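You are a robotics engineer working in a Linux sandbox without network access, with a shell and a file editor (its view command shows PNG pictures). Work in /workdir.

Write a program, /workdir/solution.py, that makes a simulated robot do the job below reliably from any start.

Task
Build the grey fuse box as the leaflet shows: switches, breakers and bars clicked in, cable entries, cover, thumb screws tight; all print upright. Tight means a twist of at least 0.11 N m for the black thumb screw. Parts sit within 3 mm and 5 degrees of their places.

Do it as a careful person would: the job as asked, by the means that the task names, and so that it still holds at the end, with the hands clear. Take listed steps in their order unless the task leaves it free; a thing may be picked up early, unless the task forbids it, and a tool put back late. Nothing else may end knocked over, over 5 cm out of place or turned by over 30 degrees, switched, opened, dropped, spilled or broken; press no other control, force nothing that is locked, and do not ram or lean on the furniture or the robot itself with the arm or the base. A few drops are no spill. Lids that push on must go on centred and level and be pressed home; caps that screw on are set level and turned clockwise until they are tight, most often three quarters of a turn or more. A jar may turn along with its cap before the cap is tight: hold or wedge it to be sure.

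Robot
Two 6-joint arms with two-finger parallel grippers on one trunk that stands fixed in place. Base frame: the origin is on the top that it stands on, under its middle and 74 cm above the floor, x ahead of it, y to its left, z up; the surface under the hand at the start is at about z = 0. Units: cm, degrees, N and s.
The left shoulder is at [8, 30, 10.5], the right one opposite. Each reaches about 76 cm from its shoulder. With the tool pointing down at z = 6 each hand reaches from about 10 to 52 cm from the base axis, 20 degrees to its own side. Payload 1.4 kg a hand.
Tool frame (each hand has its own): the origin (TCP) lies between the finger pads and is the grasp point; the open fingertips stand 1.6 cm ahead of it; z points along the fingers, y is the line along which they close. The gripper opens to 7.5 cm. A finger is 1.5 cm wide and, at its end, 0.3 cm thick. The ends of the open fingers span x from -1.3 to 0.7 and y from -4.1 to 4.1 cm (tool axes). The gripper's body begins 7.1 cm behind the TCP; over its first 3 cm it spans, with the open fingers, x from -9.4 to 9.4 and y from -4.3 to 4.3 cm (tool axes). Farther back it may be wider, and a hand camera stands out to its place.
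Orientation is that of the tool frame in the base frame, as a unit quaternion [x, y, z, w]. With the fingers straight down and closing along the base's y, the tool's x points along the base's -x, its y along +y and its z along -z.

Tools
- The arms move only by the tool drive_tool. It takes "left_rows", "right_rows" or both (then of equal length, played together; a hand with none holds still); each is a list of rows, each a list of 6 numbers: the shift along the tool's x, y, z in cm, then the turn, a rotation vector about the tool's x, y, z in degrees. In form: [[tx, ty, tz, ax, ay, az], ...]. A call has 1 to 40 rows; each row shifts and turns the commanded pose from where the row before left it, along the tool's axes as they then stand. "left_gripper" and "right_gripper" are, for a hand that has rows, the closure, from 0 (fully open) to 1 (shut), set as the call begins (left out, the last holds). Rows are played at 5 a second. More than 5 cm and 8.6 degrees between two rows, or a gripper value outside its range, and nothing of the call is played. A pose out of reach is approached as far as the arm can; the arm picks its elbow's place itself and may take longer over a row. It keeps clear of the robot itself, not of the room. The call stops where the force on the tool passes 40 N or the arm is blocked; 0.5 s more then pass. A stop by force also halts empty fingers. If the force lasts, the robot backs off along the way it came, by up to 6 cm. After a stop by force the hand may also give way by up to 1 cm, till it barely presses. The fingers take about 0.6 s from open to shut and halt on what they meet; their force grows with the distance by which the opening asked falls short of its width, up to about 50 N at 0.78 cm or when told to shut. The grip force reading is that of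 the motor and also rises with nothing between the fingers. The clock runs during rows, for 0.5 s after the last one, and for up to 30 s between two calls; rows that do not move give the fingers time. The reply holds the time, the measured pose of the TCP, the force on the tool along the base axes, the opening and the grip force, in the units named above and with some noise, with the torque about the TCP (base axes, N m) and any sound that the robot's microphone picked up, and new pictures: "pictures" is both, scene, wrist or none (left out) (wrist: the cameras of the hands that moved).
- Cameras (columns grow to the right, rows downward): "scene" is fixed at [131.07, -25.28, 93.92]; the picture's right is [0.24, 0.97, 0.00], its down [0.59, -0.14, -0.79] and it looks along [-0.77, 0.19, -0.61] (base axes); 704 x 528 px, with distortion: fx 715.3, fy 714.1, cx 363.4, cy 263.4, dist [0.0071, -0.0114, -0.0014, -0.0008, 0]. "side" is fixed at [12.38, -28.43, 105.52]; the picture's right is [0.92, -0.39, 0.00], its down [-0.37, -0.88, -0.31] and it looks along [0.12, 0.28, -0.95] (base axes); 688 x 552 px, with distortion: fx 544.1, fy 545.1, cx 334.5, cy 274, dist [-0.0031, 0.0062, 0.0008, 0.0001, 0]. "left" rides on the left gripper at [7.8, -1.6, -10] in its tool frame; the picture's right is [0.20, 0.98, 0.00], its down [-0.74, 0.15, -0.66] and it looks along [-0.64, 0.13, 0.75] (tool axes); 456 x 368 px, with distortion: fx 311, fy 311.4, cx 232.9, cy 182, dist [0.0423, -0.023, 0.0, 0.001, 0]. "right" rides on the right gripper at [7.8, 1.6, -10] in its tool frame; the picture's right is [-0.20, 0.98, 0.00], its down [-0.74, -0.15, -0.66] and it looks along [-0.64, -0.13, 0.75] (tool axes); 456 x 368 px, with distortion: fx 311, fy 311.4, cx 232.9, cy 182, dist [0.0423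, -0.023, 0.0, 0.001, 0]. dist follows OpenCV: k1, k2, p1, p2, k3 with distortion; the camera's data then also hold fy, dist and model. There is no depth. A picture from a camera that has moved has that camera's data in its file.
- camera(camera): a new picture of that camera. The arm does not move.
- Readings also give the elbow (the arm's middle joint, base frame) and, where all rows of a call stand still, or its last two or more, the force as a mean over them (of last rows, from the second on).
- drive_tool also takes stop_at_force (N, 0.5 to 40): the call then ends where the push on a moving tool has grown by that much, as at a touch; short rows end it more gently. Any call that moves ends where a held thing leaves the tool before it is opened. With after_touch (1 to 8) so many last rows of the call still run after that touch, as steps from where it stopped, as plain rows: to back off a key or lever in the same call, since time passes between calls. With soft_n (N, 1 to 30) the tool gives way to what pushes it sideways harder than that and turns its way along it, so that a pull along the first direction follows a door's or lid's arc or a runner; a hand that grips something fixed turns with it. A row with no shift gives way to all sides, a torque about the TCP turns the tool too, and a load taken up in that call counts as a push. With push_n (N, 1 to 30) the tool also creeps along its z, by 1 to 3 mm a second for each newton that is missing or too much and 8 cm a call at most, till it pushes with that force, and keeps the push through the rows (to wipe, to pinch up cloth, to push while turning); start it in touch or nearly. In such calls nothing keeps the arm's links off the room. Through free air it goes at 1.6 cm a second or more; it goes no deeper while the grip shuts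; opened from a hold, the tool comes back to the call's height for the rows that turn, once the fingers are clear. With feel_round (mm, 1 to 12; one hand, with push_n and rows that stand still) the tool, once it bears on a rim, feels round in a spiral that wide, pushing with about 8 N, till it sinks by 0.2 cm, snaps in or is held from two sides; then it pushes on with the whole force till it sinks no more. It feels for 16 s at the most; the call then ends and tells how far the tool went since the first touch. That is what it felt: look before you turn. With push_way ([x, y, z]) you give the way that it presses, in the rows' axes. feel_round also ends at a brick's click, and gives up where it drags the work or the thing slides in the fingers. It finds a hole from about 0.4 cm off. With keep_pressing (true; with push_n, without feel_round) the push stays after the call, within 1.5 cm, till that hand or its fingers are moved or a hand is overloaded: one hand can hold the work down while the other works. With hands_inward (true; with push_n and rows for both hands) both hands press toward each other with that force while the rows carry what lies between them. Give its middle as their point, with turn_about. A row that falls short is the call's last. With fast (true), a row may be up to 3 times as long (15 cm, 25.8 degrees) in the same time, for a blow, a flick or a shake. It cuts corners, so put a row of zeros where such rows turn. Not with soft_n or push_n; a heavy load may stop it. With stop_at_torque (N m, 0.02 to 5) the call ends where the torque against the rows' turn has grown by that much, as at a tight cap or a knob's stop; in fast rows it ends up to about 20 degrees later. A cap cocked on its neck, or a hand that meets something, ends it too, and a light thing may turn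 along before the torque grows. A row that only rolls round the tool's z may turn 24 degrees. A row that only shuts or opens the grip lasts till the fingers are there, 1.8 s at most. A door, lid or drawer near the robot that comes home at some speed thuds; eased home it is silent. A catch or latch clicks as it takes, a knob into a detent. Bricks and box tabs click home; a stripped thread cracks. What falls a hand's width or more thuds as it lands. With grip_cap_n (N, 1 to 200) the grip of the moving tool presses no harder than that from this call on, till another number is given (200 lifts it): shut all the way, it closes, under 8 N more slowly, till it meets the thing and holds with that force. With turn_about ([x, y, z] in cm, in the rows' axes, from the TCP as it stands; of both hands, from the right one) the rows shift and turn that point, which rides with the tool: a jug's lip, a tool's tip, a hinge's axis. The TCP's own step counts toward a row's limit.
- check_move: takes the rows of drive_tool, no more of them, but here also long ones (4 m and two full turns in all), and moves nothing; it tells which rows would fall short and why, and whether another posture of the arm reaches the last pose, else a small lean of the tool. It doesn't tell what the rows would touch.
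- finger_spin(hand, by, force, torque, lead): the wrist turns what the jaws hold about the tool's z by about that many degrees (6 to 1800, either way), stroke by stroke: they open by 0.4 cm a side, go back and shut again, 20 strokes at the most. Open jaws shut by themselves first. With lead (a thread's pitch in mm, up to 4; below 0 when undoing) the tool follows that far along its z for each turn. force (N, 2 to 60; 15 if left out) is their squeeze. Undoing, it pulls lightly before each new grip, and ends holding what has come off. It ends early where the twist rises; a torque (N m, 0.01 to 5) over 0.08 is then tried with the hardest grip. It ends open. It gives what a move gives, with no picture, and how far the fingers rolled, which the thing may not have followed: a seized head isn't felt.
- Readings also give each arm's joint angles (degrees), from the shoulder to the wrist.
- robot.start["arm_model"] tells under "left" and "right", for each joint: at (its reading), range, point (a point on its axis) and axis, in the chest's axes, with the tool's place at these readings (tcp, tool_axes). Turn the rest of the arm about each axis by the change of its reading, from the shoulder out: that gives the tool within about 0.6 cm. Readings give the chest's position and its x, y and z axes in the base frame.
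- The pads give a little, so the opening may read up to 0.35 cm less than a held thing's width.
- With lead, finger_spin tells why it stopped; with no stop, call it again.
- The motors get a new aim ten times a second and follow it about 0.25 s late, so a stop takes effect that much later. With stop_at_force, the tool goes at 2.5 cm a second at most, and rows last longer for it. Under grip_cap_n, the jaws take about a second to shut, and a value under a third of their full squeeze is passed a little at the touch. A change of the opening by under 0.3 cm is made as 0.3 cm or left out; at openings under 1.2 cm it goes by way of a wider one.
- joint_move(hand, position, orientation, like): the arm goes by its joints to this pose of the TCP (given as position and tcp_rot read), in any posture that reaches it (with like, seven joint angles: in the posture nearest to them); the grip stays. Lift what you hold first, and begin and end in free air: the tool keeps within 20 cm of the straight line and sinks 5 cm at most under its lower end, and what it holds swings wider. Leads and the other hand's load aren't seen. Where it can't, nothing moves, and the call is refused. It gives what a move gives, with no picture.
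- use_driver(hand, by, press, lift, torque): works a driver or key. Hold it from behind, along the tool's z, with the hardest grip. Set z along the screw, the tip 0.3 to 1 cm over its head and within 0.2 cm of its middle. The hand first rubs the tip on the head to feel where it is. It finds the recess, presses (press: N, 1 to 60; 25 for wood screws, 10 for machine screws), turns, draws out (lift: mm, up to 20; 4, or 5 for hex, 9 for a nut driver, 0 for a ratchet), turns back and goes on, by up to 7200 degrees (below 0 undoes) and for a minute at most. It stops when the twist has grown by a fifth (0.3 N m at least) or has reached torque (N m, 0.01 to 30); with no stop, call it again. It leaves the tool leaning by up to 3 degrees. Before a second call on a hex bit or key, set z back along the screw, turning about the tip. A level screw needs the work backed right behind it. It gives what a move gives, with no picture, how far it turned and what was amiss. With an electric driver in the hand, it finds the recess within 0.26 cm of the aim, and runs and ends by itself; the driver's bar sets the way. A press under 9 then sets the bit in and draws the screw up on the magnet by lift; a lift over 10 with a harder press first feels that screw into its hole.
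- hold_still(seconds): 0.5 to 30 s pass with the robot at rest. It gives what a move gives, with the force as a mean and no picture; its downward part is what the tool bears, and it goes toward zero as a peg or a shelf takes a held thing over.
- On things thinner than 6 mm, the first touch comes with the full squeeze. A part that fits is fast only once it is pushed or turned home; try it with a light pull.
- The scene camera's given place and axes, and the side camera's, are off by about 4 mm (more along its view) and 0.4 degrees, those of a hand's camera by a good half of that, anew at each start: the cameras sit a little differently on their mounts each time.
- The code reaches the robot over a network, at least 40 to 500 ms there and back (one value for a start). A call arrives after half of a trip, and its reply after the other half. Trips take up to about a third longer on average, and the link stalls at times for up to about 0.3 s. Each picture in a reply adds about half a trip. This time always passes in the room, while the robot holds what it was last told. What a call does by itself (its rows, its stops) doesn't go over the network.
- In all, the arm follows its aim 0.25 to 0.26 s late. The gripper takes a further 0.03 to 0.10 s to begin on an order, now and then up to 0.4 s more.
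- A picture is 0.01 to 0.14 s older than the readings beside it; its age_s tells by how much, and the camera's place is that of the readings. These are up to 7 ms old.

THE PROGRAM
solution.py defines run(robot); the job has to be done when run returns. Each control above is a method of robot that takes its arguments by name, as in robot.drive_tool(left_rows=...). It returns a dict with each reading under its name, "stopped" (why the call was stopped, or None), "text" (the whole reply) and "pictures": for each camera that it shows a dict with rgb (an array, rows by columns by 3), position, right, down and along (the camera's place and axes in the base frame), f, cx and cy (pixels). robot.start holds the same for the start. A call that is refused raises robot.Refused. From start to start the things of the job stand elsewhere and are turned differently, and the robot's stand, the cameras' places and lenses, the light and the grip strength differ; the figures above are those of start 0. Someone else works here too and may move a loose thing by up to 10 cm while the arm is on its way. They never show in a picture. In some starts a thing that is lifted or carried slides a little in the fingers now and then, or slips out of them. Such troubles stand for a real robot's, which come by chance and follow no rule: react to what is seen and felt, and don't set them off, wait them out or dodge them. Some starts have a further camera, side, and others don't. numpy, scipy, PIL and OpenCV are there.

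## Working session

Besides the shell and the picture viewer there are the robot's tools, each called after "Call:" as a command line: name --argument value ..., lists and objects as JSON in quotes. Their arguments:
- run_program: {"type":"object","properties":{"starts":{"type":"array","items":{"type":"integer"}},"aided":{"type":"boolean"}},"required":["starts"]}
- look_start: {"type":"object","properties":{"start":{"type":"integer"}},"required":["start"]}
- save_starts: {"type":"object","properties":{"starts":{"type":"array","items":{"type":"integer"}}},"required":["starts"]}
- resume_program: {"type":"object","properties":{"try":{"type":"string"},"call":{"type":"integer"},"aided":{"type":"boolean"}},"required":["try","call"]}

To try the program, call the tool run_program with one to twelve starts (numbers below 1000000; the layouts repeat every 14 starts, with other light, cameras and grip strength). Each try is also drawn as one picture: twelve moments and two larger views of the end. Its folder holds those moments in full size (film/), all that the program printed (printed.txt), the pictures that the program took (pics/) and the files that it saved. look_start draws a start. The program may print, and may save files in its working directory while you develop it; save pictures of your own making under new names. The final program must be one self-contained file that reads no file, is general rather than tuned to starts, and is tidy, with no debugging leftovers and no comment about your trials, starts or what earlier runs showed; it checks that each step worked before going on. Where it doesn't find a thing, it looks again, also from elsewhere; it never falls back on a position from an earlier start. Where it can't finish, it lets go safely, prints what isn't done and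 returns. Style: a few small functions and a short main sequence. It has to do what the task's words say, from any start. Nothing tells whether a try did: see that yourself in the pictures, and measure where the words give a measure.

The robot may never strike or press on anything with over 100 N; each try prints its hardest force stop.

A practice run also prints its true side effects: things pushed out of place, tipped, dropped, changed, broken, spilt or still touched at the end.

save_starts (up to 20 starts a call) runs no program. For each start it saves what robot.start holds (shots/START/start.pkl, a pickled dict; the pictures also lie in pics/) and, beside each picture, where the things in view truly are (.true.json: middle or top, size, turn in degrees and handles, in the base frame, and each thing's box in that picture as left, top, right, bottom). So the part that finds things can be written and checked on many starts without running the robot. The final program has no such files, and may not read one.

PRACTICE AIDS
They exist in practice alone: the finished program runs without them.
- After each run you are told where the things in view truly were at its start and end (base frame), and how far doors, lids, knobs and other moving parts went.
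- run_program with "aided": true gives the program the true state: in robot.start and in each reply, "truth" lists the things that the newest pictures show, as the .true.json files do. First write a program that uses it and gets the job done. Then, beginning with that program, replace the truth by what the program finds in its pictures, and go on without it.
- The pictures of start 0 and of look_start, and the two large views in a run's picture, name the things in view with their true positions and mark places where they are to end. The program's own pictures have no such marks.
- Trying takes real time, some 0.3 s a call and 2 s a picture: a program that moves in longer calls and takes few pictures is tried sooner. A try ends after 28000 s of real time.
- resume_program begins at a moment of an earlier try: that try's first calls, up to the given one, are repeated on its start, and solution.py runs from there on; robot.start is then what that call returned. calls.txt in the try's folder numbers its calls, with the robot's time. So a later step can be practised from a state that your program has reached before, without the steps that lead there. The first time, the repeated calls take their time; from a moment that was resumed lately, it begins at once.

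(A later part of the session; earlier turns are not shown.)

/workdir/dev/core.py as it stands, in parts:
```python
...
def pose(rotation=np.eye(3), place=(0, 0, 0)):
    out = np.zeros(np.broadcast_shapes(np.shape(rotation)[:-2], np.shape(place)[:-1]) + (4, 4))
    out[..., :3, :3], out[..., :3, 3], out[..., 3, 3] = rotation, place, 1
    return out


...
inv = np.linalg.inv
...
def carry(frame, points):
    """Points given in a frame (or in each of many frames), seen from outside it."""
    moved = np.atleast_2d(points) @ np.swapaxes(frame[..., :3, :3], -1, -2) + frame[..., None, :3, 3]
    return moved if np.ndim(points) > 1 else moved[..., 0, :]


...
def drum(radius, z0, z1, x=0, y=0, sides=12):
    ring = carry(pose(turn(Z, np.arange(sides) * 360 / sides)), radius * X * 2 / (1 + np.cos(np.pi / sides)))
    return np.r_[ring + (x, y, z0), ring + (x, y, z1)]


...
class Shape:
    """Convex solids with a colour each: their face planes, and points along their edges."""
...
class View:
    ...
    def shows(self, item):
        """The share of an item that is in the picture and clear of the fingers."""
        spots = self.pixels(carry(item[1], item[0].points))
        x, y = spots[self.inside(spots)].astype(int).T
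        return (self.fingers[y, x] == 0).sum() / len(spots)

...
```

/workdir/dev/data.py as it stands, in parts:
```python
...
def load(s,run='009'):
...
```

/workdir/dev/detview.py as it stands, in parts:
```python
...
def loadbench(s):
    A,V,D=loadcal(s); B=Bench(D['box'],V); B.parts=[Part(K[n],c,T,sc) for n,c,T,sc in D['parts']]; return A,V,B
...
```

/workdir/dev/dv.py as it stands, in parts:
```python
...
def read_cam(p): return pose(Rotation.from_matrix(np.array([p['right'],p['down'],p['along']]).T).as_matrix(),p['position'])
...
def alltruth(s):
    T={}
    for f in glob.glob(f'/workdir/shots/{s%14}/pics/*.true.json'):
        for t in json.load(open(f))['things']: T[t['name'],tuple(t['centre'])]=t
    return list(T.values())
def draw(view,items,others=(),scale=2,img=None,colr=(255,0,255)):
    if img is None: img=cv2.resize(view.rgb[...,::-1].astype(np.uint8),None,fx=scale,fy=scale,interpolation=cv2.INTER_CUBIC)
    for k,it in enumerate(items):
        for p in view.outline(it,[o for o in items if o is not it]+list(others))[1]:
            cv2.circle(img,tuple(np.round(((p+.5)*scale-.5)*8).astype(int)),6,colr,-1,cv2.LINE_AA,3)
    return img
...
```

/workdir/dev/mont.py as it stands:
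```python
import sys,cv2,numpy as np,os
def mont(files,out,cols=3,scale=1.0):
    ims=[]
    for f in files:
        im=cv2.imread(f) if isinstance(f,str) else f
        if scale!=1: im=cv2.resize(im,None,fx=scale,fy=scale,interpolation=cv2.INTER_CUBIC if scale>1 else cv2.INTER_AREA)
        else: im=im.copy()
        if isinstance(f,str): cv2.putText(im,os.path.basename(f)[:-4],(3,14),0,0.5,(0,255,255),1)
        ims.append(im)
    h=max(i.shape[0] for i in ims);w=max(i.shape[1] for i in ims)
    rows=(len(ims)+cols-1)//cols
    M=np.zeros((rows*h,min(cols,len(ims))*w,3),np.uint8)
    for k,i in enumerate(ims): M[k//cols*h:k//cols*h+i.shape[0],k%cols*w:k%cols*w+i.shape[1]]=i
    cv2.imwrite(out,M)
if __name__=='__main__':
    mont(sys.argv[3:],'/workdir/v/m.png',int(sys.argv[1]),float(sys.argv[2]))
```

```bash
cd /workdir; cat src/f_arm.py src/g_bench.py
```

```text
# ---------------------------------------------------------------- arms

def between(start, goal, step=3.0, sweep=7.0):
    """Poses on the straight way from start (left out) to goal."""
    way, swing = goal[:3, 3] - start[:3, 3], angles(goal[:3, :3] @ start[:3, :3].T)
    count = int(max(norm(way) / step, norm(swing) / sweep)) + 1
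    share = np.arange(1, count + 1) / count
    return pose(turn(swing, share) @ start[:3, :3], start[:3, 3] + share[:, None] * way)


class Arm:
    """One arm with its gripper and camera. Its poses are true ones: the readings, corrected by calibration."""

    def __init__(self, robot, side):
        self.robot, self.side = robot, side
        self.offsets, self.shoulder = np.zeros(6), SHOULDER[side]
        self.take(robot.start)
        self.first = self.reading
        picture = robot.start["pictures"][side]
        axes = Rotation.from_matrix(np.transpose([picture[key] for key in ("right", "down", "along")])).as_matrix()
        self.mount = inv(self.read) @ pose(axes, picture["position"])
        view = View(picture, self)
        view.hand = hand_shape(self.width), self.read
        (fingers,), _ = fit([view], view.hand, [], (0.3,) * 3 + (0.1,) * 3, (30, 20, 12, 8, 5, 3, 2))
        self.mount = inv(fingers) @ view.camera

    def take(self, reply):
        self.reply = reply
        self.read = pose(Rotation.from_quat(reply[self.side + "_tcp_rot"]).as_matrix(), reply[self.side + "_position"])
        self.reading = joints(SHOULDER[self.side], self.read)
        self.width = round(reply[self.side + "_gripper_width"], 1)
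        self.force = np.array(reply[self.side + "_ft_force"])

    def adjust(self, errors):
        """Takes on six joint offsets, and the shift of the tool from its reading at the start."""
        self.offsets = errors[:6]
        swing = forward(np.zeros(3), self.first + self.offsets) - forward(np.zeros(3), self.first)
        self.shoulder = SHOULDER[self.side] + errors[6:] - swing[:3, 3]

    @property
    def q(self):
        return self.reading + self.offsets

    @property
    def tool(self):
        return forward(self.shoulder, self.q)

    def play(self, path, opening=None, rest=0, **options):
        """Moves the tool through a list of poses, starting from where it is."""
        aims = [self.read] + [forward(SHOULDER[self.side], joints(self.shoulder, at) - self.offsets) for at in path]
        rows = [twist(inv(a) @ b).tolist() for a, b in zip(aims, aims[1:])] + [[0.0] * 6] * rest
        if opening is not None:
            options[self.side + "_gripper"] = float(np.clip(1 - opening / OPENING, 0, 1))
        for first in range(0, len(rows), 40):
            self.take(self.robot.drive_tool(**{self.side + "_rows": rows[first:first + 40]}, **options))
            if self.reply["stopped"]:
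                break
        return self.reply

    def line(self, goal, step=3.0, **options):
        return self.play(between(self.tool, goal, step), **options)

    def travel(self, goal, relief, load=NO_LOAD, **options):
        path = route(self, self.q, goal, relief, self.width, load)
        return self.play(forward(self.shoulder, path), **options)

    def look(self):
        return View(self.robot.camera(camera=self.side)["pictures"][self.side], self)


# ---------------------------------------------------------------- what lies on the bench

class Part:
    def __init__(self, kind, colour, place, score=0.0):
        self.kind, self.colour, self.pose, self.score = kind, colour, place, score

    @property
    def item(self):
        return self.kind.shapes[self.colour], self.pose

    @property
    def centre(self):
        return carry(self.pose, self.kind.shape.centre)


def identify(views, kind, place, others, spread=(1.5, 1.5, 0.35, 6, 6, 10)):
    """Fits a part from a first guess, and picks the colour and the way round that suit the pictures best."""
    first = np.clip((0.1 * kind.shape.radius + 0.4 * len(views) - 0.2) * views[-1].focal[0] / views[-1].depth(place[:3, 3]), 5, 16).round()
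    places, edges = fit(views, (kind.shape, place), others, spread, (first, 0.5 * first + 2, 4, 3, 2))
    choices = [Part(kind, next(iter(kind.shapes)), places[-1])]
    for flip in kind.flips * (edges > 0.3):
        agreement, colour = max((hue_agreement(views, shape, places @ flip, others), colour) for colour, shape in kind.shapes.items())
        fitted, edges = fit(views, (kind.shapes[colour], places[-1] @ flip), others, spread, (6, 4, 2))
        choices.append(Part(kind, colour, fitted[-1], edges * agreement))
    return max(choices, key=lambda part: part.score)


def patches(evidence, size, least):
    """Pixels amid the patches of about this radius, the densest first."""
    density = cv2.blur(cv2.blur(np.float32(evidence > 0), (int(size) + 1,) * 2), (int(size / 2) + 1,) * 2)
    while density.max() > least:
        pixel = np.array(cv2.minMaxLoc(density)[3])
        cv2.circle(density, pixel, int(1.3 * size), 0, -1)
        yield pixel


def silhouette_matches(view, evidence, pixel, solids, places):
    """How well the solids cover a patch and no more in each of many poses, with the best shift in pixels for each."""
    outlines = [view.pixels(carry(places, corners)) - pixel for corners in solids]
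    zoom = 14 / max(np.abs(spots).max() for spots in outlines)
    window = cv2.warpAffine(evidence, np.c_[3 * zoom * np.eye(2), 76 - 3 * zoom * pixel], (153, 153))
    windows = np.lib.stride_tricks.sliding_window_view(cv2.resize(window, (51, 51), interpolation=cv2.INTER_AREA), (33, 33))
    kernels = []
    for index in range(len(places)):
        mask = painted([49 + 3 * zoom * spots[index] for spots in outlines], (99, 99)).astype(np.float32)
        ring = cv2.dilate(mask, np.ones((11, 11))) - mask
        kernels.append(cv2.resize(6 * mask / mask.sum() - 3 * ring / ring.sum(), (33, 33), interpolation=cv2.INTER_AREA))
    scores = np.reshape(kernels, (len(places), -1)) @ windows.reshape(19 * 19, -1).T
    return scores.max(1), (np.transpose(divmod(scores.argmax(1), 19))[:, ::-1] - 9) / zoom


def guesses(view, kind, hue, known, ground):
    """For each patch of one hue: how well a part of this kind would explain it, and the likeliest poses."""
    solids = next(found for shape in kind.shapes.values() if (found := [c for c, colour in shape.solids if hue_of(colour) == hue]))
    mark = (np.concatenate(solids).min(0) + np.concatenate(solids).max(0)) / 2
    radius = norm(np.concatenate(solids) - mark).max()
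    evidence = np.float32(np.where(view.hue == hue, 1, -1) * (1 - cv2.dilate(view.silhouette(known + [view.hand]), np.ones((5, 5)))))
    attitudes = (turn(Z, np.arange(0, 360, 10 if radius < 9 else 5))[:, None] @ kind.signs[hue]).reshape(-1, 3, 3)
    above = -carry(pose(attitudes), kind.shape.corners - mark)[..., 2].min(1, keepdims=True)

    def placed(pixels):
        spots = view.at_height(pixels, above + BOARD_TOP)
        return pose(attitudes, view.at_height(pixels, above + ground(spots)[:, None])) @ pose(place=-mark)

    least_density, least_match = (0.04, -0.15) if hue > Hue.DARK else (0.12, 0.3)
    for pixel in patches(evidence, radius * view.focal[0] / max(view.eye[2] - 4, 8), least_density):
        spot = view.at_height(pixel, 3)
        if (np.abs(spot[:2] - (31, 2)) < (28, 45)).all() and norm(spot - view.eye) < 42:
            scores, shifts = silhouette_matches(view, evidence, pixel, solids, placed(pixel))
            if scores.max() > least_match:
                pixel = pixel + shifts[scores.argmax()]
                scores, shifts = silhouette_matches(view, evidence, pixel, solids, placed(pixel))
                places, best = placed(pixel + shifts), []
                for index in np.argsort(-scores)[:40]:
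                    if all(norm(angles(attitudes[index] @ attitudes[other].T)) > 25 for other in best):
                        best.append(index)
                yield scores.max(), places[best[:5]]


def box_guesses(view):
    """Poses of the box that would explain a blue and a green patch as its two sockets."""
    def middles(mask):
        outlines, _ = cv2.findContours(cv2.dilate(np.uint8(mask), np.ones((3, 3))), cv2.RETR_EXTERNAL, cv2.CHAIN_APPROX_SIMPLE)
        frames = [cv2.minAreaRect(np.float32(view.at_height(spots[:, 0], 2)[:, :2])) for spots in outlines]
        return [np.r_[middle, BOARD_TOP] for middle, size, _ in frames if 4 < max(size) < 10]

    for blue, green in itertools.product(middles(view.tone[..., 1] < -0.15), middles((view.tone[..., 2] > 0.22) & (view.tone[..., 1] < 0.4))):
        if abs(norm(green - blue) - (SOCKETS[GREEN] - SOCKETS[BLUE])) < 2:
            yaw = np.degrees(np.arctan2(*(green - blue)[1::-1]))
            yield pose(turn(Z, yaw), (blue + green) / 2) @ shift(-np.mean(list(SOCKETS.values())), -6.7)


def solve_offsets(arms, sightings):
    """Sets the joint offsets that make the sightings of the box agree best; gives the box's pose."""
    seen = {arm: [(view.reading, inv(view.tool) @ place) for view, place in sightings if view.arm is arm] for arm in arms}
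    if not all(seen.values()):
        raise Trouble("the fuse box is not in sight")

    def misses(x):
        out = []
        for arm, errors in zip(arms, x[3:].reshape(-1, 9)):
            arm.adjust(errors)
            readings, places = map(np.array, zip(*seen[arm]))
            error = twist(inv(box(x)) @ forward(arm.shoulder, readings + arm.offsets) @ places)
            out += [(error / np.repeat((0.12, 0.25), 3)).ravel(), errors / np.repeat((0.6, 3, 0.25), 3)]
        return np.concatenate(out)

    def box(x):
        return pose(turn(Z, x[2]), (x[0], x[1], BOARD_TOP))

    best = max(sightings, key=lambda pair: pair[0].shows((BOX.shape, pair[1])))[1]
    x = least_squares(misses, np.r_[best[:2, 3], angles(best[:3, :3])[2], np.zeros(18)], loss="soft_l1").x
    misses(x)
    return box(x)


def calibrate(arms, views):
    """Finds the box and calibrates the arms on all the views that show it."""
    def sightings(starts, spread):
        fits = [(view, identify([view], BOX, place, [], spread)) for view, place in starts if view.shows((BOX.shape, place)) > 0.3]
        return [(view, part.pose) for view, part in fits if part.score > 0.42]

    starts = [(view, place) for view in views for place in box_guesses(view)]
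    for spread in ((3, 3, 3, 6, 6, 6), (1, 1, 1, 2, 2, 2)):
        box = solve_offsets(arms, sightings(starts, spread))
        for view in views:
            view.aim()
        starts = [(view, box) for view in views]
    return box


def far_wall(views, box):
    """Heights for what stands behind the board, such as the leaflet: it is wherever no bare wood was seen."""
    spots = np.dstack([np.moveaxis(np.indices(Relief.SIZE), 0, -1) * Relief.CELL + Relief.CORNER, np.zeros(Relief.SIZE)])
    free = carry(inv(box), spots)[..., 1] < 14
    for view in views:
        wood = cv2.erode(np.uint8((view.hue == Hue.WOOD) & (view.fingers == 0)), np.ones((7, 7)))
        free |= cv2.remap(wood, np.float32(view.pixels(spots)), None, cv2.INTER_NEAREST) > 0
    wall = cv2.morphologyEx(np.uint8(~free), cv2.MORPH_OPEN, cv2.getStructuringElement(cv2.MORPH_ELLIPSE, (45, 45)))
    return np.minimum(4 * Relief.CELL * cv2.distanceTransform(wall, cv2.DIST_L2, 3), 27)


class Bench:
    """The box on its board, and the parts as they were last seen."""

    def __init__(self, box, views):
        self.box, self.parts = Part(BOX, GREY, box), []
        self.ground = Relief([(BOARD, box)])
        self.surroundings = np.maximum(self.ground.height, far_wall(views, box))

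    def relief(self, without=None):
        return Relief(self.items(without), self.surroundings)

    def items(self, without=None):
        return [(STAND, pose()), self.box.item] + [part.item for part in self.parts if part is not without]

    def missing(self, kind):
        return kind.count - sum(part.kind is kind for part in self.parts)

    def has_room(self, kind, place):
        """Whether a part of this kind is missing, and would not lie inside another here."""
        core = carry(place, (kind.shape.points[::5] + kind.shape.centre) / 2)
        return self.missing(kind) > 0 and all((shape.distance(carry(inv(at), core)) < 0).mean() < 0.1 for shape, at in self.items())

    def confirm(self, views, view, kind, places):
        """The best of some guesses at a part, judged in the view they come from and in the best other one."""
        others = self.items()
        tries = sorted((identify([view], kind, place, others) for place in places), key=lambda part: -part.score)
        best, good = tries[0], [part.pose for part in tries if part.score > max(0.3, 0.7 * tries[0].score)]
        best.score *= 0.75 * min(1, view.shows(best.item) + 0.2)
        witness = max((other for other in views if other is not view), default=None, key=lambda other: other.shows(best.item) - norm(other.eye - best.centre) / 60)
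        if witness and witness.shows(best.item) + view.shows(best.item) > 1.2:
            best = max([best] + [identify([witness, view], kind, place, others) for place in good], key=lambda part: part.score)
        return best

    def search(self, views):
        """Adds the missing parts that the views show: clear cases at once, doubtful ones at the end."""
        doubtful = []
        for hue, *kinds in SIGNS:
            leads = [(match, view, kind, places) for kind in kinds if self.missing(kind) for view in views
                     for match, places in guesses(view, kind, hue, self.items(), self.ground.under)]
            for m, view, kind, places in sorted(leads, key=lambda lead: -lead[0])[:30]:
                if self.has_room(kind, places[0]):
                    part = self.confirm(views, view, kind, places)
                    DEBUG.append((view, part, m))
                    if part.score > 0.55 and self.has_room(kind, part.pose):
                        self.parts.append(part)
                    elif part.score > 0.3:
                        doubtful.append(part)
        for part in sorted(doubtful, key=lambda part: -part.score):
            if self.has_room(part.kind, part.pose):
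                self.parts.append(part)

DEBUG = []
SIGNS = ((Hue.PALE, COVER), (Hue.RED, SWITCH), (Hue.YELLOW, BREAKER), (Hue.BLUE, BREAKER), (Hue.DARK, SWITCH), (Hue.PALE, SWITCH, BREAKER),
         (Hue.GREEN, BAR), (Hue.BLUE, BAR), (Hue.DARK, ENTRY, SCREW))
```

View /workdir/start0/pics/000_side.png

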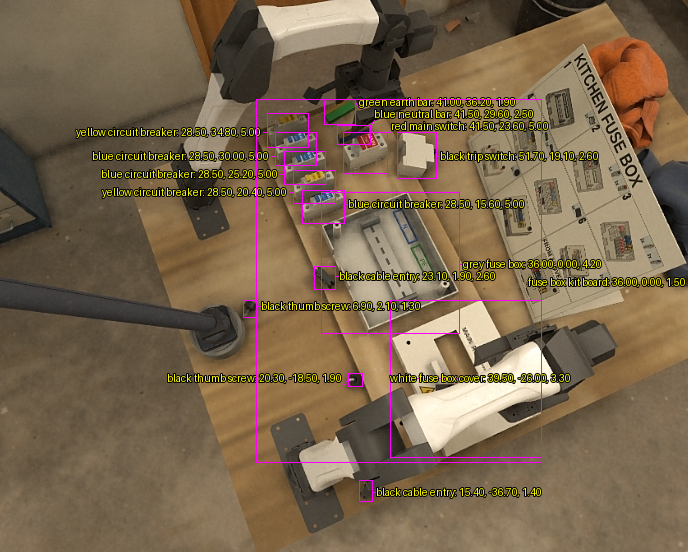

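```bash
cd /workdir; cat dev/dv.py dev/data.py dev/exp2.py dev/detview.py dev/fake.py solution.py; ls runs shots; cat shots/0/pics/000_side.true.json | head -c 2500
```

```text
"""dev helpers"""
from core import *
import pickle,glob,json,collections,time
from mont import mont
np.set_printoptions(precision=2,suppress=True,linewidth=220)
NS=SimpleNamespace
def read_tool(r,side): return pose(Rotation.from_quat(r[side+'_tcp_rot']).as_matrix(),r[side+'_position'])
def read_cam(p): return pose(Rotation.from_matrix(np.array([p['right'],p['down'],p['along']]).T).as_matrix(),p['position'])
@functools.cache
def alltruth(s):
    T={}
    for f in glob.glob(f'/workdir/shots/{s%14}/pics/*.true.json'):
        for t in json.load(open(f))['things']: T[t['name'],tuple(t['centre'])]=t
    return list(T.values())
def draw(view,items,others=(),scale=2,img=None,colr=(255,0,255)):
    if img is None: img=cv2.resize(view.rgb[...,::-1].astype(np.uint8),None,fx=scale,fy=scale,interpolation=cv2.INTER_CUBIC)
    for k,it in enumerate(items):
        for p in view.outline(it,[o for o in items if o is not it]+list(others))[1]:
            cv2.circle(img,tuple(np.round(((p+.5)*scale-.5)*8).astype(int)),6,colr,-1,cv2.LINE_AA,3)
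    return img
def crop(view,item,others=(),size=400,pad=1.15,text=''):
    c=carry(item[1],item[0].centre); uv=view.pixels(c); r=item[0].radius*pad*311/((c-view.camera[:3,3])@view.camera[:3,2])
    k=size/2/r; M=np.array([[-k,0,size/2+uv[0]*k],[0,-k,size/2+uv[1]*k]])
    im=cv2.warpAffine(view.rgb[...,::-1].astype(np.uint8),M,(size,size),flags=cv2.INTER_CUBIC)
    im=(255*(im/255.)**.75).astype(np.uint8)
    for p in view.outline(item,list(others))[1]:
        cv2.circle(im,tuple(np.round((M@np.r_[p,1])*8).astype(int)),7,(255,0,255),-1,cv2.LINE_AA,3)
    cv2.putText(im,text,(2,12),0,.4,(0,255,255),1)
    return im
def bundle(make,P,obs,reaches=(5,4,3,3,2,2,2,2),fixed=(),psig=.5):
    P=dict(P);P0=dict(P);names=[k for k in P if k not in fixed];n=len(names)
    for reach in reaches:
        cache={};A=np.eye(n)*4/psig**2;b=4/psig**2*np.array([P0[k]-P[k] for k in names]);keep=[];rs=[]
        for o in obs:
            if o.arg not in cache:
                S=Shape(make(NS(**P),*o.arg))
                cache[o.arg]=(S,np.stack([(S.edge_points(make(NS(**{**P,k:P[k]+1e-3}),*o.arg))[0]-S.points)/1e-3 for k in names],-1))
            o.S,D=cache[o.arg]
            i,at,ac,st=o.view.outline((o.S,o.T),o.others)
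            if len(i)<12: o.score=0; continue
            off,w=o.view.find_edges(at,ac,st,reach); o.score=float((w*(abs(off)<1)).mean())
            w=w/(1+(off/(.25*reach))**2)**2; rs.append(off[w>.2])
            c=carry(o.T,o.S.centre); Jp=o.view.leverage(carry(o.T,o.S.points[i]),ac,c)
            Jm=np.einsum('ni,ij,njk->nk',Jp[:,:3],o.T[:3,:3],D[i])
            W=np.diag(4/np.array(o.sig,float)**2); e=np.r_[carry(o.T0,o.S.centre)-c,angles(o.T0[:3,:3]@o.T[:3,:3].T)]
            H=np.linalg.inv(Jp.T*w@Jp+W);B=Jm.T*w@Jp;g=Jp.T*w@off+W@e
            A+=Jm.T*w@Jm-B@H@B.T; b+=Jm.T*w@off-B@H@g; keep.append((o,H,B,g,c))
        d=np.linalg.solve(A,b)
        for k,x in zip(names,d): P[k]+=x
        for o,H,B,g,c in keep:
            m=H@(g-B.T@d); o.T=pose(turn(m[3:]),c+m[:3])@pose(place=-c)@o.T
    print('rms %.2f score %.2f n %d'%(np.concatenate(rs).std(),np.mean([o.score for o in obs]),len(obs)),{k:round(float(v),2) for k,v in P.items()})
    return P
DOWN=np.diag([-1.,1,-1])
def tool(p,yaw=0,pitch=0,roll=0): return pose(turn(Z,yaw)@turn(Y,-pitch)@turn(X,roll)@DOWN,p)
def jgo(A,T,**kw):
    q0,q1=A.q,joints(A.side,T); assert slack(q1)>1,q1
    for n in range(1,80):
        P=forward(A.side,q0+(q1-q0)*np.arange(n+1)[:,None]/n); d=twist(inv(P[:-1])@P[1:])
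        if norm(d[:,:3]).max()<4 and norm(d[:,3:]).max()<8: break
    return A.play(P[1:],**kw)
def err(A,T): return np.r_[A.tool[:3,3]-T[:3,3],angles(A.tool[:3,:3]@T[:3,:3].T)]
def say(A,tag,T=None):
    r=A.reply; print(f"{r['time_s']:6.1f} {tag:10s}",A.side[0],'at',A.tool[:3,3],'' if T is None else f'err {err(A,T)}','F',A.force,'w',A.width,r['stopped'] or '')
from dv import *
STARTS=[112,114,115,116,117,119,120,121,122,123,124,125]
def tp(t): return pose(turn(Z,t['yaw']),np.array(t['centre'])-[0,0,t['size'][2]/2])
class Stub: adjust=Arm.adjust
def load(s,run='009'):
    A={};V=[]
    for f in sorted(glob.glob(f'/workdir/runs/{run}_start{s}/v*.pkl')):
        d=NS(**pickle.load(open(f,'rb')))
        if d.side not in A:
            a=A[d.side]=Stub(); a.side=d.side; a.offsets=np.zeros(6); a.mount=d.mount; a.shoulder=SHOULDER[d.side]; a.first=joints(a.shoulder,tool(SHOULDER[d.side]*[1,1,0]+[34,0,11]))
        a=A[d.side]; a.reading=d.reading; a.width=d.width
        v=View(d.pic,a); v.name=f'{s}:{f[-6:-4]}'; v.s=s; V.append(v)
    return list(A.values()),V
NAME={'grey fuse box':BOX,'white fuse box cover':COVER,'switch':SWITCH,'breaker':BREAKER,' bar':BAR,'entry':ENTRY,'screw':SCREW}
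def kind_of(t): return next((k for n,k in NAME.items() if t['name'].endswith(n)),None)
def truebox(s): return tp([t for t in alltruth(s) if 'grey fuse' in t['name']][0])
def match(p,s,box=None):
    T=p.pose if box is None else truebox(s)@inv(box)@p.pose; c=carry(T,p.kind.shape.centre)
    t=min([t for t in alltruth(s) if kind_of(t) is p.kind],key=lambda t:norm(c-t['centre']))
    return t,c-t['centre'],np.degrees(np.arccos(T[2,2])),np.degrees(np.arctan2(T[1,0],T[0,0]))
CN={RED:'red',BLACK:'black',BLUE:'blue',GREEN:'green',YELLOW:'yellow',WHITE:'white'}
from dv import *
UNKNOWN=[(Shape([(block(8,58,-46,48,0,9.3),GREY),(prism(1,-34,20,[(50,0),(64,27),(80,27),(80,0)]),GREY)],5),pose()),(STAND,pose())]
SURVEY={'left':[(30,36),(46,36),(48,20),(30,20),(36,3),(47,4),(26,2),(14,14),(12,0)],'right':[(16,-35),(30,-30),(44,-26),(52,-10),(34,0),(24,-8),(20,-22),(12,-10)]}
HOME={'left':np.array([20,-25,105,70,0,0.]),'right':np.array([-20,-25,105,70,0,0.])}
def shot(A,n=[0]):
    r=A.robot.camera(camera=A.side); n[0]+=1
    pickle.dump(dict(side=A.side,reading=A.reading,width=A.width,mount=A.mount,pic=r['pictures'][A.side],truth=r.get('truth')),open('v%03d.pkl'%n[0],'wb'))
    return View(r['pictures'][A.side],A)
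def run(robot):
    arms=[Arm(robot,s) for s in('left','right')]; rel=Relief(UNKNOWN)
    for A in arms:
        A.play(forward(A.side,sweep(A.side,A.q,raised(A.side,A.q,6))))
        A.travel(HOME[A.side],rel); say(A,'home')
    for A in arms:
        V=[]
        for p in SURVEY[A.side]:
            q=next(viewpoints(A,np.r_[p,2.],31,rel)); A.travel(q,rel); say(A,str(p),forward(A.side,q)); print(q); V.append(shot(A))
        V=[V[4]]
        for k in range(3):
            q=next(viewpoints(A,np.r_[36,1,2.],28,rel,V)); A.travel(q,rel); say(A,'box',forward(A.side,q)); print(q); V.append(shot(A))
        A.travel(HOME[A.side],rel)
from data import *
import sys
K={k.name:k for k in NAME.values()}
pal=np.array([(0,0,0),(90,130,170),(200,200,200),(40,40,40),(255,60,0),(0,200,0),(0,230,255),(0,0,255)],np.uint8)
def loadcal(s):
    A,V=load(s); D=pickle.load(open(f'/workdir/dev/det{s}.pkl','rb'))
    for a,(o,sh) in zip(A,D['offsets']): a.offsets,a.shoulder=o,sh
    for v in V: v.aim()
    return A,V,D
if __name__=='__main__':
  ims=[]
  for s in map(int,sys.argv[1:]):
    A,V,D=loadcal(s); M=D['box']@inv(truebox(s))
    for t in alltruth(s):
        k=kind_of(t)
        if k in (None,BOX,COVER): continue
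        c=carry(M,np.array(t['centre']))
        if any(n==k.name and norm(carry(T,k.shape.centre)-c)<1 and CN[col] in t['name'] for n,col,T,sc in D['parts']): continue
        it=(k.shape,pose(place=c-k.shape.centre)); W=sorted(V,key=lambda v:-v.shows(it)+v.depth(c)/200)[:2]
        for v in W:
            tr=[x for x in D['tries'] if x[0]==v.name and x[1]==k.name and norm(carry(x[3],k.shape.centre)-c)<2.5]
            b=max(tr,key=lambda x:x[4]) if tr else None
            item=(k.shapes[b[2]],b[3]) if b else (Shape([(slab(.01,.01,0,.01),GREY)]),pose(place=c)); 
            if not b: item[0].radius=k.shape.radius
            ims.append(crop(v,item,[v.hand],165,1.5,'%s %s'%(v.name,'%.2f m%.2f'%b[4:] if b else '-')))
            rgb=v.rgb; v.rgb=pal[v.hue][...,::-1]; ims.append(crop(v,item,[v.hand],165,1.5,t['name'][:14])); v.rgb=rgb
  mont(ims,'/workdir/v/m.png',8,1)
def loadbench(s):
    A,V,D=loadcal(s); B=Bench(D['box'],V); B.parts=[Part(K[n],c,T,sc) for n,c,T,sc in D['parts']]; return A,V,B
def showrelief(r,k=1):
    im=cv2.applyColorMap(np.uint8(np.clip(r.height/12,0,1)**.6*255),cv2.COLORMAP_TURBO)[480:90:-1,610:100:-1].copy(); return im
"""kinematic stand-in for the robot"""
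from dv import *
class Fake:
    class Refused(Exception): pass
    def __init__(s,n=0):
        s.start=pickle.load(open(f'/workdir/shots/{n}/start.pkl','rb')); s.r=dict(s.start,stopped=None,time_s=0)
    def drive_tool(s,**k):
        s.r=dict(s.r)
        for side in('left','right'):
            T=read_tool(s.r,side)
            for row in k.get(side+'_rows',[]):
                assert norm(row[:3])<5 and norm(row[3:])<8.6,row
                T=T@pose(turn(row[3:]),row[:3]); s.r['time_s']+=.2
            s.r[side+'_position']=T[:3,3]; s.r[side+'_tcp_rot']=Rotation.from_matrix(T[:3,:3]).as_quat()
            if side+'_gripper' in k: s.r[side+'_gripper_width']=7.5*(1-k[side+'_gripper'])
        s.r['time_s']+=.7
        return s.r
    def camera(s,camera): return s.start
import sys
sys.path.insert(0,'/workdir/dev')
def run(robot):
    sys.stdout=open('log.txt','w',buffering=1)
    import exp2; exp2.run(robot)
runs:
002_start0
003_start0
004_start0
005_start1
005_start2
005_start3
005_start4
005_start5
005_start7
006_start2
007_start1
007_start4
008_start100
008_start101
008_start102
008_start103
008_start104
008_start105
008_start106
008_start107
008_start108
008_start109
008_start110
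008_start111
009_start112
009_start114
009_start115
009_start116
009_start117
009_start119
009_start120
009_start121
009_start122
009_start123
009_start124
009_start125

shots:
0
1
10
11
12
13
2
3
4
5
6
7
8
9
{"time_s": 0.0, "things": [{"name": "black cable entry", "centre": [23.1, 1.9, 2.6], "size": [4.4, 1.4, 2.8], "yaw": -69.0, "tilt": 0, "foot_top_z": [1.2, 4.0], "box": [314, 266, 335, 289]}, {"name": "black cable entry", "centre": [15.4, -36.7, 1.4], "size": [4.4, 1.4, 2.8], "yaw": -146.0, "tilt": 0, "foot_top_z": [0.0, 2.8], "box": [359, 480, 372, 501]}, {"name": "white fuse box cover", "centre": [39.5, -26.0, 3.3], "size": [23.0, 19.0, 4.3], "yaw": -90.0, "tilt": 0, "foot_top_z": [1.2, 5.5], "box": [390, 300, 541, 457]}, {"name": "red main switch", "centre": [41.5, 23.6, 5.0], "size": [3.5, 8.4, 7.6], "yaw": -90.0, "tilt": 0, "foot_top_z": [1.2, 8.8], "box": [343, 132, 387, 173]}, {"name": "black trip switch", "centre": [51.7, 19.1, 2.6], "size": [3.5, 8.4, 7.6], "yaw": 0.0, "tilt": 103, "foot_top_z": [-0.4, 5.6], "box": [397, 132, 436, 178]}, {"name": "blue circuit breaker", "centre": [28.5, 15.6, 5.0], "size": [1.7, 8.4, 7.6], "yaw": -90.0, "tilt": 0, "foot_top_z": [1.2, 8.8], "box": [302, 190, 344, 223]}, {"name": "blue circuit breaker", "centre": [28.5, 25.2, 5.0], "size": [1.7, 8.4, 7.6], "yaw": -90.0, "tilt": 0, "foot_top_z": [1.2, 8.8], "box": [284, 151, 325, 184]}, {"name": "blue circuit breaker", "centre": [28.5, 30.0, 5.0], "size": [1.7, 8.4, 7.6], "yaw": -90.0, "tilt": 0, "foot_top_z": [1.2, 8.8], "box": [275, 132, 316, 165]}, {"name": "yellow circuit breaker", "centre": [28.5, 20.4, 5.0], "size": [1.7, 8.4, 7.6], "yaw": -90.0, "tilt": 0, "foot_top_z": [1.2, 8.8], "box": [293, 170, 335, 203]}, {"name": "yellow circuit breaker", "centre": [28.5, 34.8, 5.0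], "size": [1.7, 8.4, 7.6], "yaw": -90.0, "tilt": 0, "foot_top_z": [1.2, 8.8], "box": [267, 113, 308, 147]}, {"name": "blue neutral bar", "centre": [41.5, 29.6, 2.5], "size": [7.0, 1.4, 2.6], "yaw": 0.0, "tilt": 0, "foot_top_z": [1.2, 3.8], "box": [337, 125, 370, 144]}, {"name": "green earth bar", "centre": [41.0, 36.2, 1.9], "size": [7.0, 1.4, 2.6], "yaw": -169.0, "tilt": 90, "foot_top_z": [1.2, 2.6], "box": [324, 99, 355, 124]}, {"name": "black thumb screw", "centre": [6.9, 2.1, 1.3], "size": [2.5, 2.5, 3.1], "yaw": 126.0, "tilt": 93, "foot_top_z": [-0.5, 3.1], "box": [243, 300, 257, 317]}, {"name": "black thumb screw", "centre": [20.3, -18.5, 1.9], "size": [2.5, 2.5, 3.1], "yaw": -6.0, "tilt": 146, "foot_top_z": [-0.1, 4.0], "box": [348, 373, 362, 386]}, {"name": "grey fuse box", "centre": [36.0, 0.0, 4.2], "size": [23.0, 19.0, 6.0], "yaw": -90.0, "tilt": 0, "foot_top_z": [1.2, 7.2], "box": 
```

```bash
cd /workdir; cat > dev/lay2.py <<'E'
from data import *
for s in range(14):
    out=[]
    for t in sorted(alltruth(s),key=lambda t:t['name'].split()[-1]):
        n=t['name']
        if 'board' in n or 'grey fuse' in n: continue
        if 'breaker' in n and t['tilt']==0 and t['yaw']==-90: continue
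        w=n.split()
        out.append('%s%s(%.0f,%.0f,%.1f y%d t%d)'%(w[0][:2] if w[-1] in('switch','breaker','bar') else '',w[-1][:3].upper(),*t['centre'],t['yaw'],t['tilt']))
    print(s,' '.join(out))
E
dev/py dev/lay2.py
```

```text
0 blBAR(42,30,2.5 y0 t0) grBAR(41,36,1.9 y-169 t90) COV(40,-26,3.3 y-90 t0) ENT(23,2,2.6 y-69 t0) ENT(15,-37,1.4 y-146 t0) SCR(7,2,1.3 y126 t93) SCR(20,-18,1.9 y-6 t146) reSWI(42,24,5.0 y-90 t0) blSWI(52,19,2.6 y0 t103)
1 blBAR(50,24,1.9 y-125 t90) grBAR(50,33,1.9 y3 t90) COV(40,-26,3.3 y-90 t0) ENT(22,-6,2.6 y-13 t0) ENT(17,-5,1.4 y131 t0) SCR(14,-12,1.3 y14 t93) SCR(20,-24,1.9 y28 t137) reSWI(42,24,5.0 y-90 t0) blSWI(42,17,5.0 y-90 t0)
2 blBAR(51,29,0.7 y90 t90) grBAR(40,35,1.9 y-33 t90) COV(45,-27,3.2 y92 t4) ENT(18,2,1.4 y136 t0) ENT(20,-29,1.4 y60 t0) SCR(17,-16,1.3 y-33 t93) SCR(20,-17,1.3 y158 t93) reSWI(42,24,5.0 y-90 t0) blSWI(38,18,3.0 y118 t90)
3 blBAR(45,36,1.9 y54 t90) grBAR(35,43,1.9 y168 t90) COV(34,-21,3.3 y-90 t0) ENT(13,-25,1.4 y-87 t0) ENT(12,12,1.4 y-116 t0) SCR(15,-20,1.6 y-9 t180) SCR(13,0,0.9 y-32 t61) reSWI(36,29,5.0 y-90 t0) blSWI(36,22,5.0 y-90 t0)
4 blBAR(42,30,2.5 y0 t0) grBAR(40,34,1.9 y-155 t90) COV(41,-25,3.3 y85 t0) ENT(16,-12,1.4 y-12 t0) ENT(19,-6,1.4 y122 t0) SCR(20,-27,1.6 y178 t180) SCR(15,-33,0.9 y55 t61) reSWI(42,24,5.0 y-90 t0) blSWI(39,17,3.0 y-99 t90)
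5 blBAR(48,26,1.9 y86 t90) grBAR(39,36,1.9 y-38 t90) COV(42,-26,3.3 y-168 t0) ENT(20,8,0.7 y-97 t90) ENT(19,-30,1.4 y-55 t0) SCR(24,-25,2.5 y125 t93) SCR(20,-3,1.3 y39 t93) reSWI(42,24,5.0 y-90 t0) blSWI(42,17,5.0 y-90 t0)
6 blBAR(39,30,1.9 y28 t90) grBAR(47,36,1.9 y133 t90) COV(42,-29,3.3 y-176 t0) ENT(18,1,1.4 y109 t0) ENT(22,-14,2.6 y157 t0) SCR(18,-33,0.9 y168 t61) SCR(17,-14,1.3 y152 t93) reSWI(42,24,5.0 y-90 t0) blSWI(42,17,5.0 y-90 t0)
7 blBAR(39,30,1.9 y168 t90) grBAR(48,36,1.9 y-164 t90) COV(40,-26,3.3 y-90 t0) ENT(20,-12,2.0 y-131 t22) ENT(22,3,2.6 y41 t0) LEA(63,-9,13.3 y-88 t0) SCR(25,-25,2.5 y48 t93) SCR(22,-20,1.5 y-170 t101) reSWI(52,26,2.6 y0 t90) blSWI(38,17,3.0 y114 t90)
8 blBAR(52,30,1.5 y173 t92) grBAR(48,34,1.9 y179 t90) COV(40,-26,3.3 y-90 t0) ENT(20,-37,1.4 y49 t0) ENT(20,7,0.7 y72 t90) SCR(21,-24,1.3 y126 t93) SCR(21,-29,1.4 y-39 t98) reSWI(42,24,5.0 y-90 t0) blSWI(43,18,3.0 y114 t90)
9 blBAR(45,35,1.9 y-24 t90) grBAR(36,41,1.9 y-106 t90) COV(40,-21,3.3 y-90 t0) ENT(19,-7,1.4 y-5 t0) ENT(17,-29,1.4 y144 t0) SCR(20,-9,1.3 y42 t93) SCR(26,-16,2.5 y-117 t93) reSWI(52,28,2.5 y0 t105) blSWI(51,17,2.7 y0 t105)
10 blBAR(49,27,1.9 y-112 t90) grBAR(48,36,1.9 y172 t90) COV(40,-26,3.3 y-90 t0) ENT(19,-31,0.7 y-64 t90) ENT(16,-24,1.4 y19 t0) SCR(18,-3,1.3 y-81 t93) SCR(16,-20,0.9 y20 t61) reSWI(42,24,5.0 y-90 t0) blSWI(51,2,2.7 y0 t106)
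11 blBAR(47,30,1.9 y-24 t90) grBAR(39,37,1.9 y137 t90) COV(40,-26,3.3 y-90 t0) ENT(18,15,1.4 y55 t0) ENT(16,-38,1.4 y-50 t0) SCR(25,-17,2.5 y34 t93) SCR(21,-15,1.4 y-42 t97) reSWI(42,24,5.0 y-90 t0) blSWI(52,17,2.6 y0 t106)
12 blBAR(38,32,1.9 y8 t90) grBAR(38,38,1.9 y163 t90) COV(40,-26,3.3 y-90 t0) ENT(18,-2,1.4 y-158 t0) ENT(20,-10,2.1 y3 t21) SCR(20,-19,1.3 y-140 t93) SCR(25,-17,2.5 y111 t93) reSWI(51,34,2.8 y0 t85) blSWI(42,17,5.0 y-90 t0)
13 blBAR(36,35,2.5 y0 t0) grBAR(43,42,1.9 y51 t90) COV(34,-21,3.3 y-90 t0) ENT(16,14,2.1 y-25 t22) ENT(14,-1,1.4 y138 t0) SCR(6,12,1.3 y125 t93) SCR(15,-7,1.3 y0 t93) reSWI(34,27,3.0 y1 t90) blSWI(46,8,2.8 y0 t80)
```

```bash
cd /workdir; cat > dev/pole.py <<'E'
from detview import *
A,V,B=loadbench(112)
ims=[]
for v in V:
    it=(Shape([(drum(5.5,0,2),BLACK),(drum(1.7,0,20),BLACK)],.5),pose())
    if v.shows(it)>.3: ims.append(draw(v,[it],scale=1.3))
print(len(ims))
mont(ims[:4],'/workdir/v/m.png',2,1)
E
dev/py dev/pole.py
```

```text
0Traceback (most recent call last):
  File "/workdir/dev/pole.py", line 8, in <module>
    mont(ims[:4],'/workdir/v/m.png',2,1)
    ~~~~^^^^^^^^^^^^^^^^^^^^^^^^^^^^^^^^
  File "/workdir/dev/mont.py", line 10, in mont
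    h=max(i.shape[0] for i in ims);w=max(i.shape[1] for i in ims)
ValueError: max() iterable argument is empty
```

View /workdir/v/m.png

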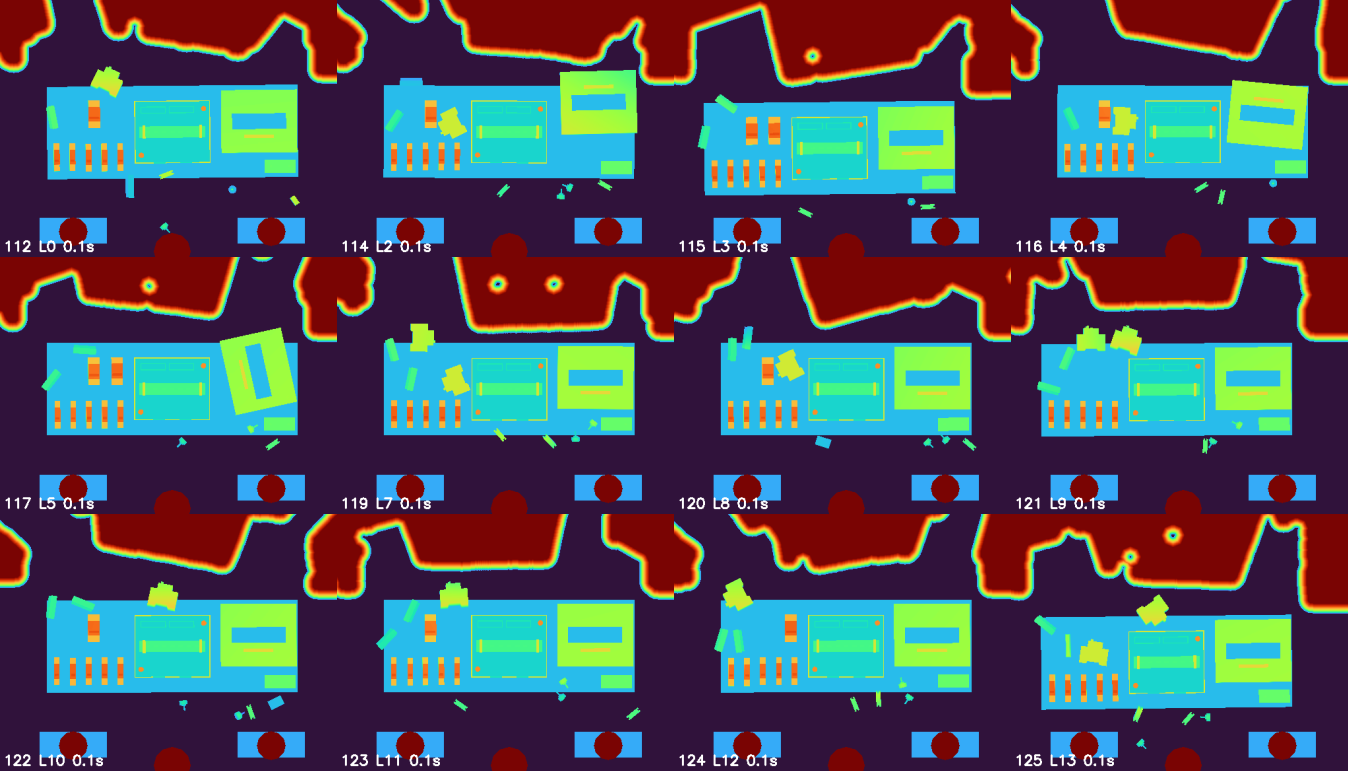

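```bash
cd /workdir; cat > dev/pole.py <<'E'
from dv import *
S=pickle.load(open('/workdir/shots/0/start.pkl','rb'))
ims=[]
for name in('side','scene'):
    p=S['pictures'][name]; C=read_cam(p)
    def px(P):
        l=carry(inv(C),P); return l[:,:2]/l[:,2:]*p['f']+(p['cx'],p['cy'])
    c=px(np.array([[3,0,4.]]))[0]; k=5
    im=cv2.warpAffine(np.ascontiguousarray(p['rgb'][...,::-1]),np.array([[k,0,300-k*c[0]],[0,k,300-k*c[1]]]),(600,600),flags=cv2.INTER_CUBIC)
    for sol in (drum(5,0,1.5,sides=24),drum(2,1.5,12,sides=24)):
        for u in px(sol): cv2.circle(im,tuple(np.int32((u-c)*k+300)),2,(255,0,255),-1)
    ims.append(im)
mont(ims,'/workdir/v/m.png',2,1)
E
dev/py dev/pole.py
```

```text
(no output)
```

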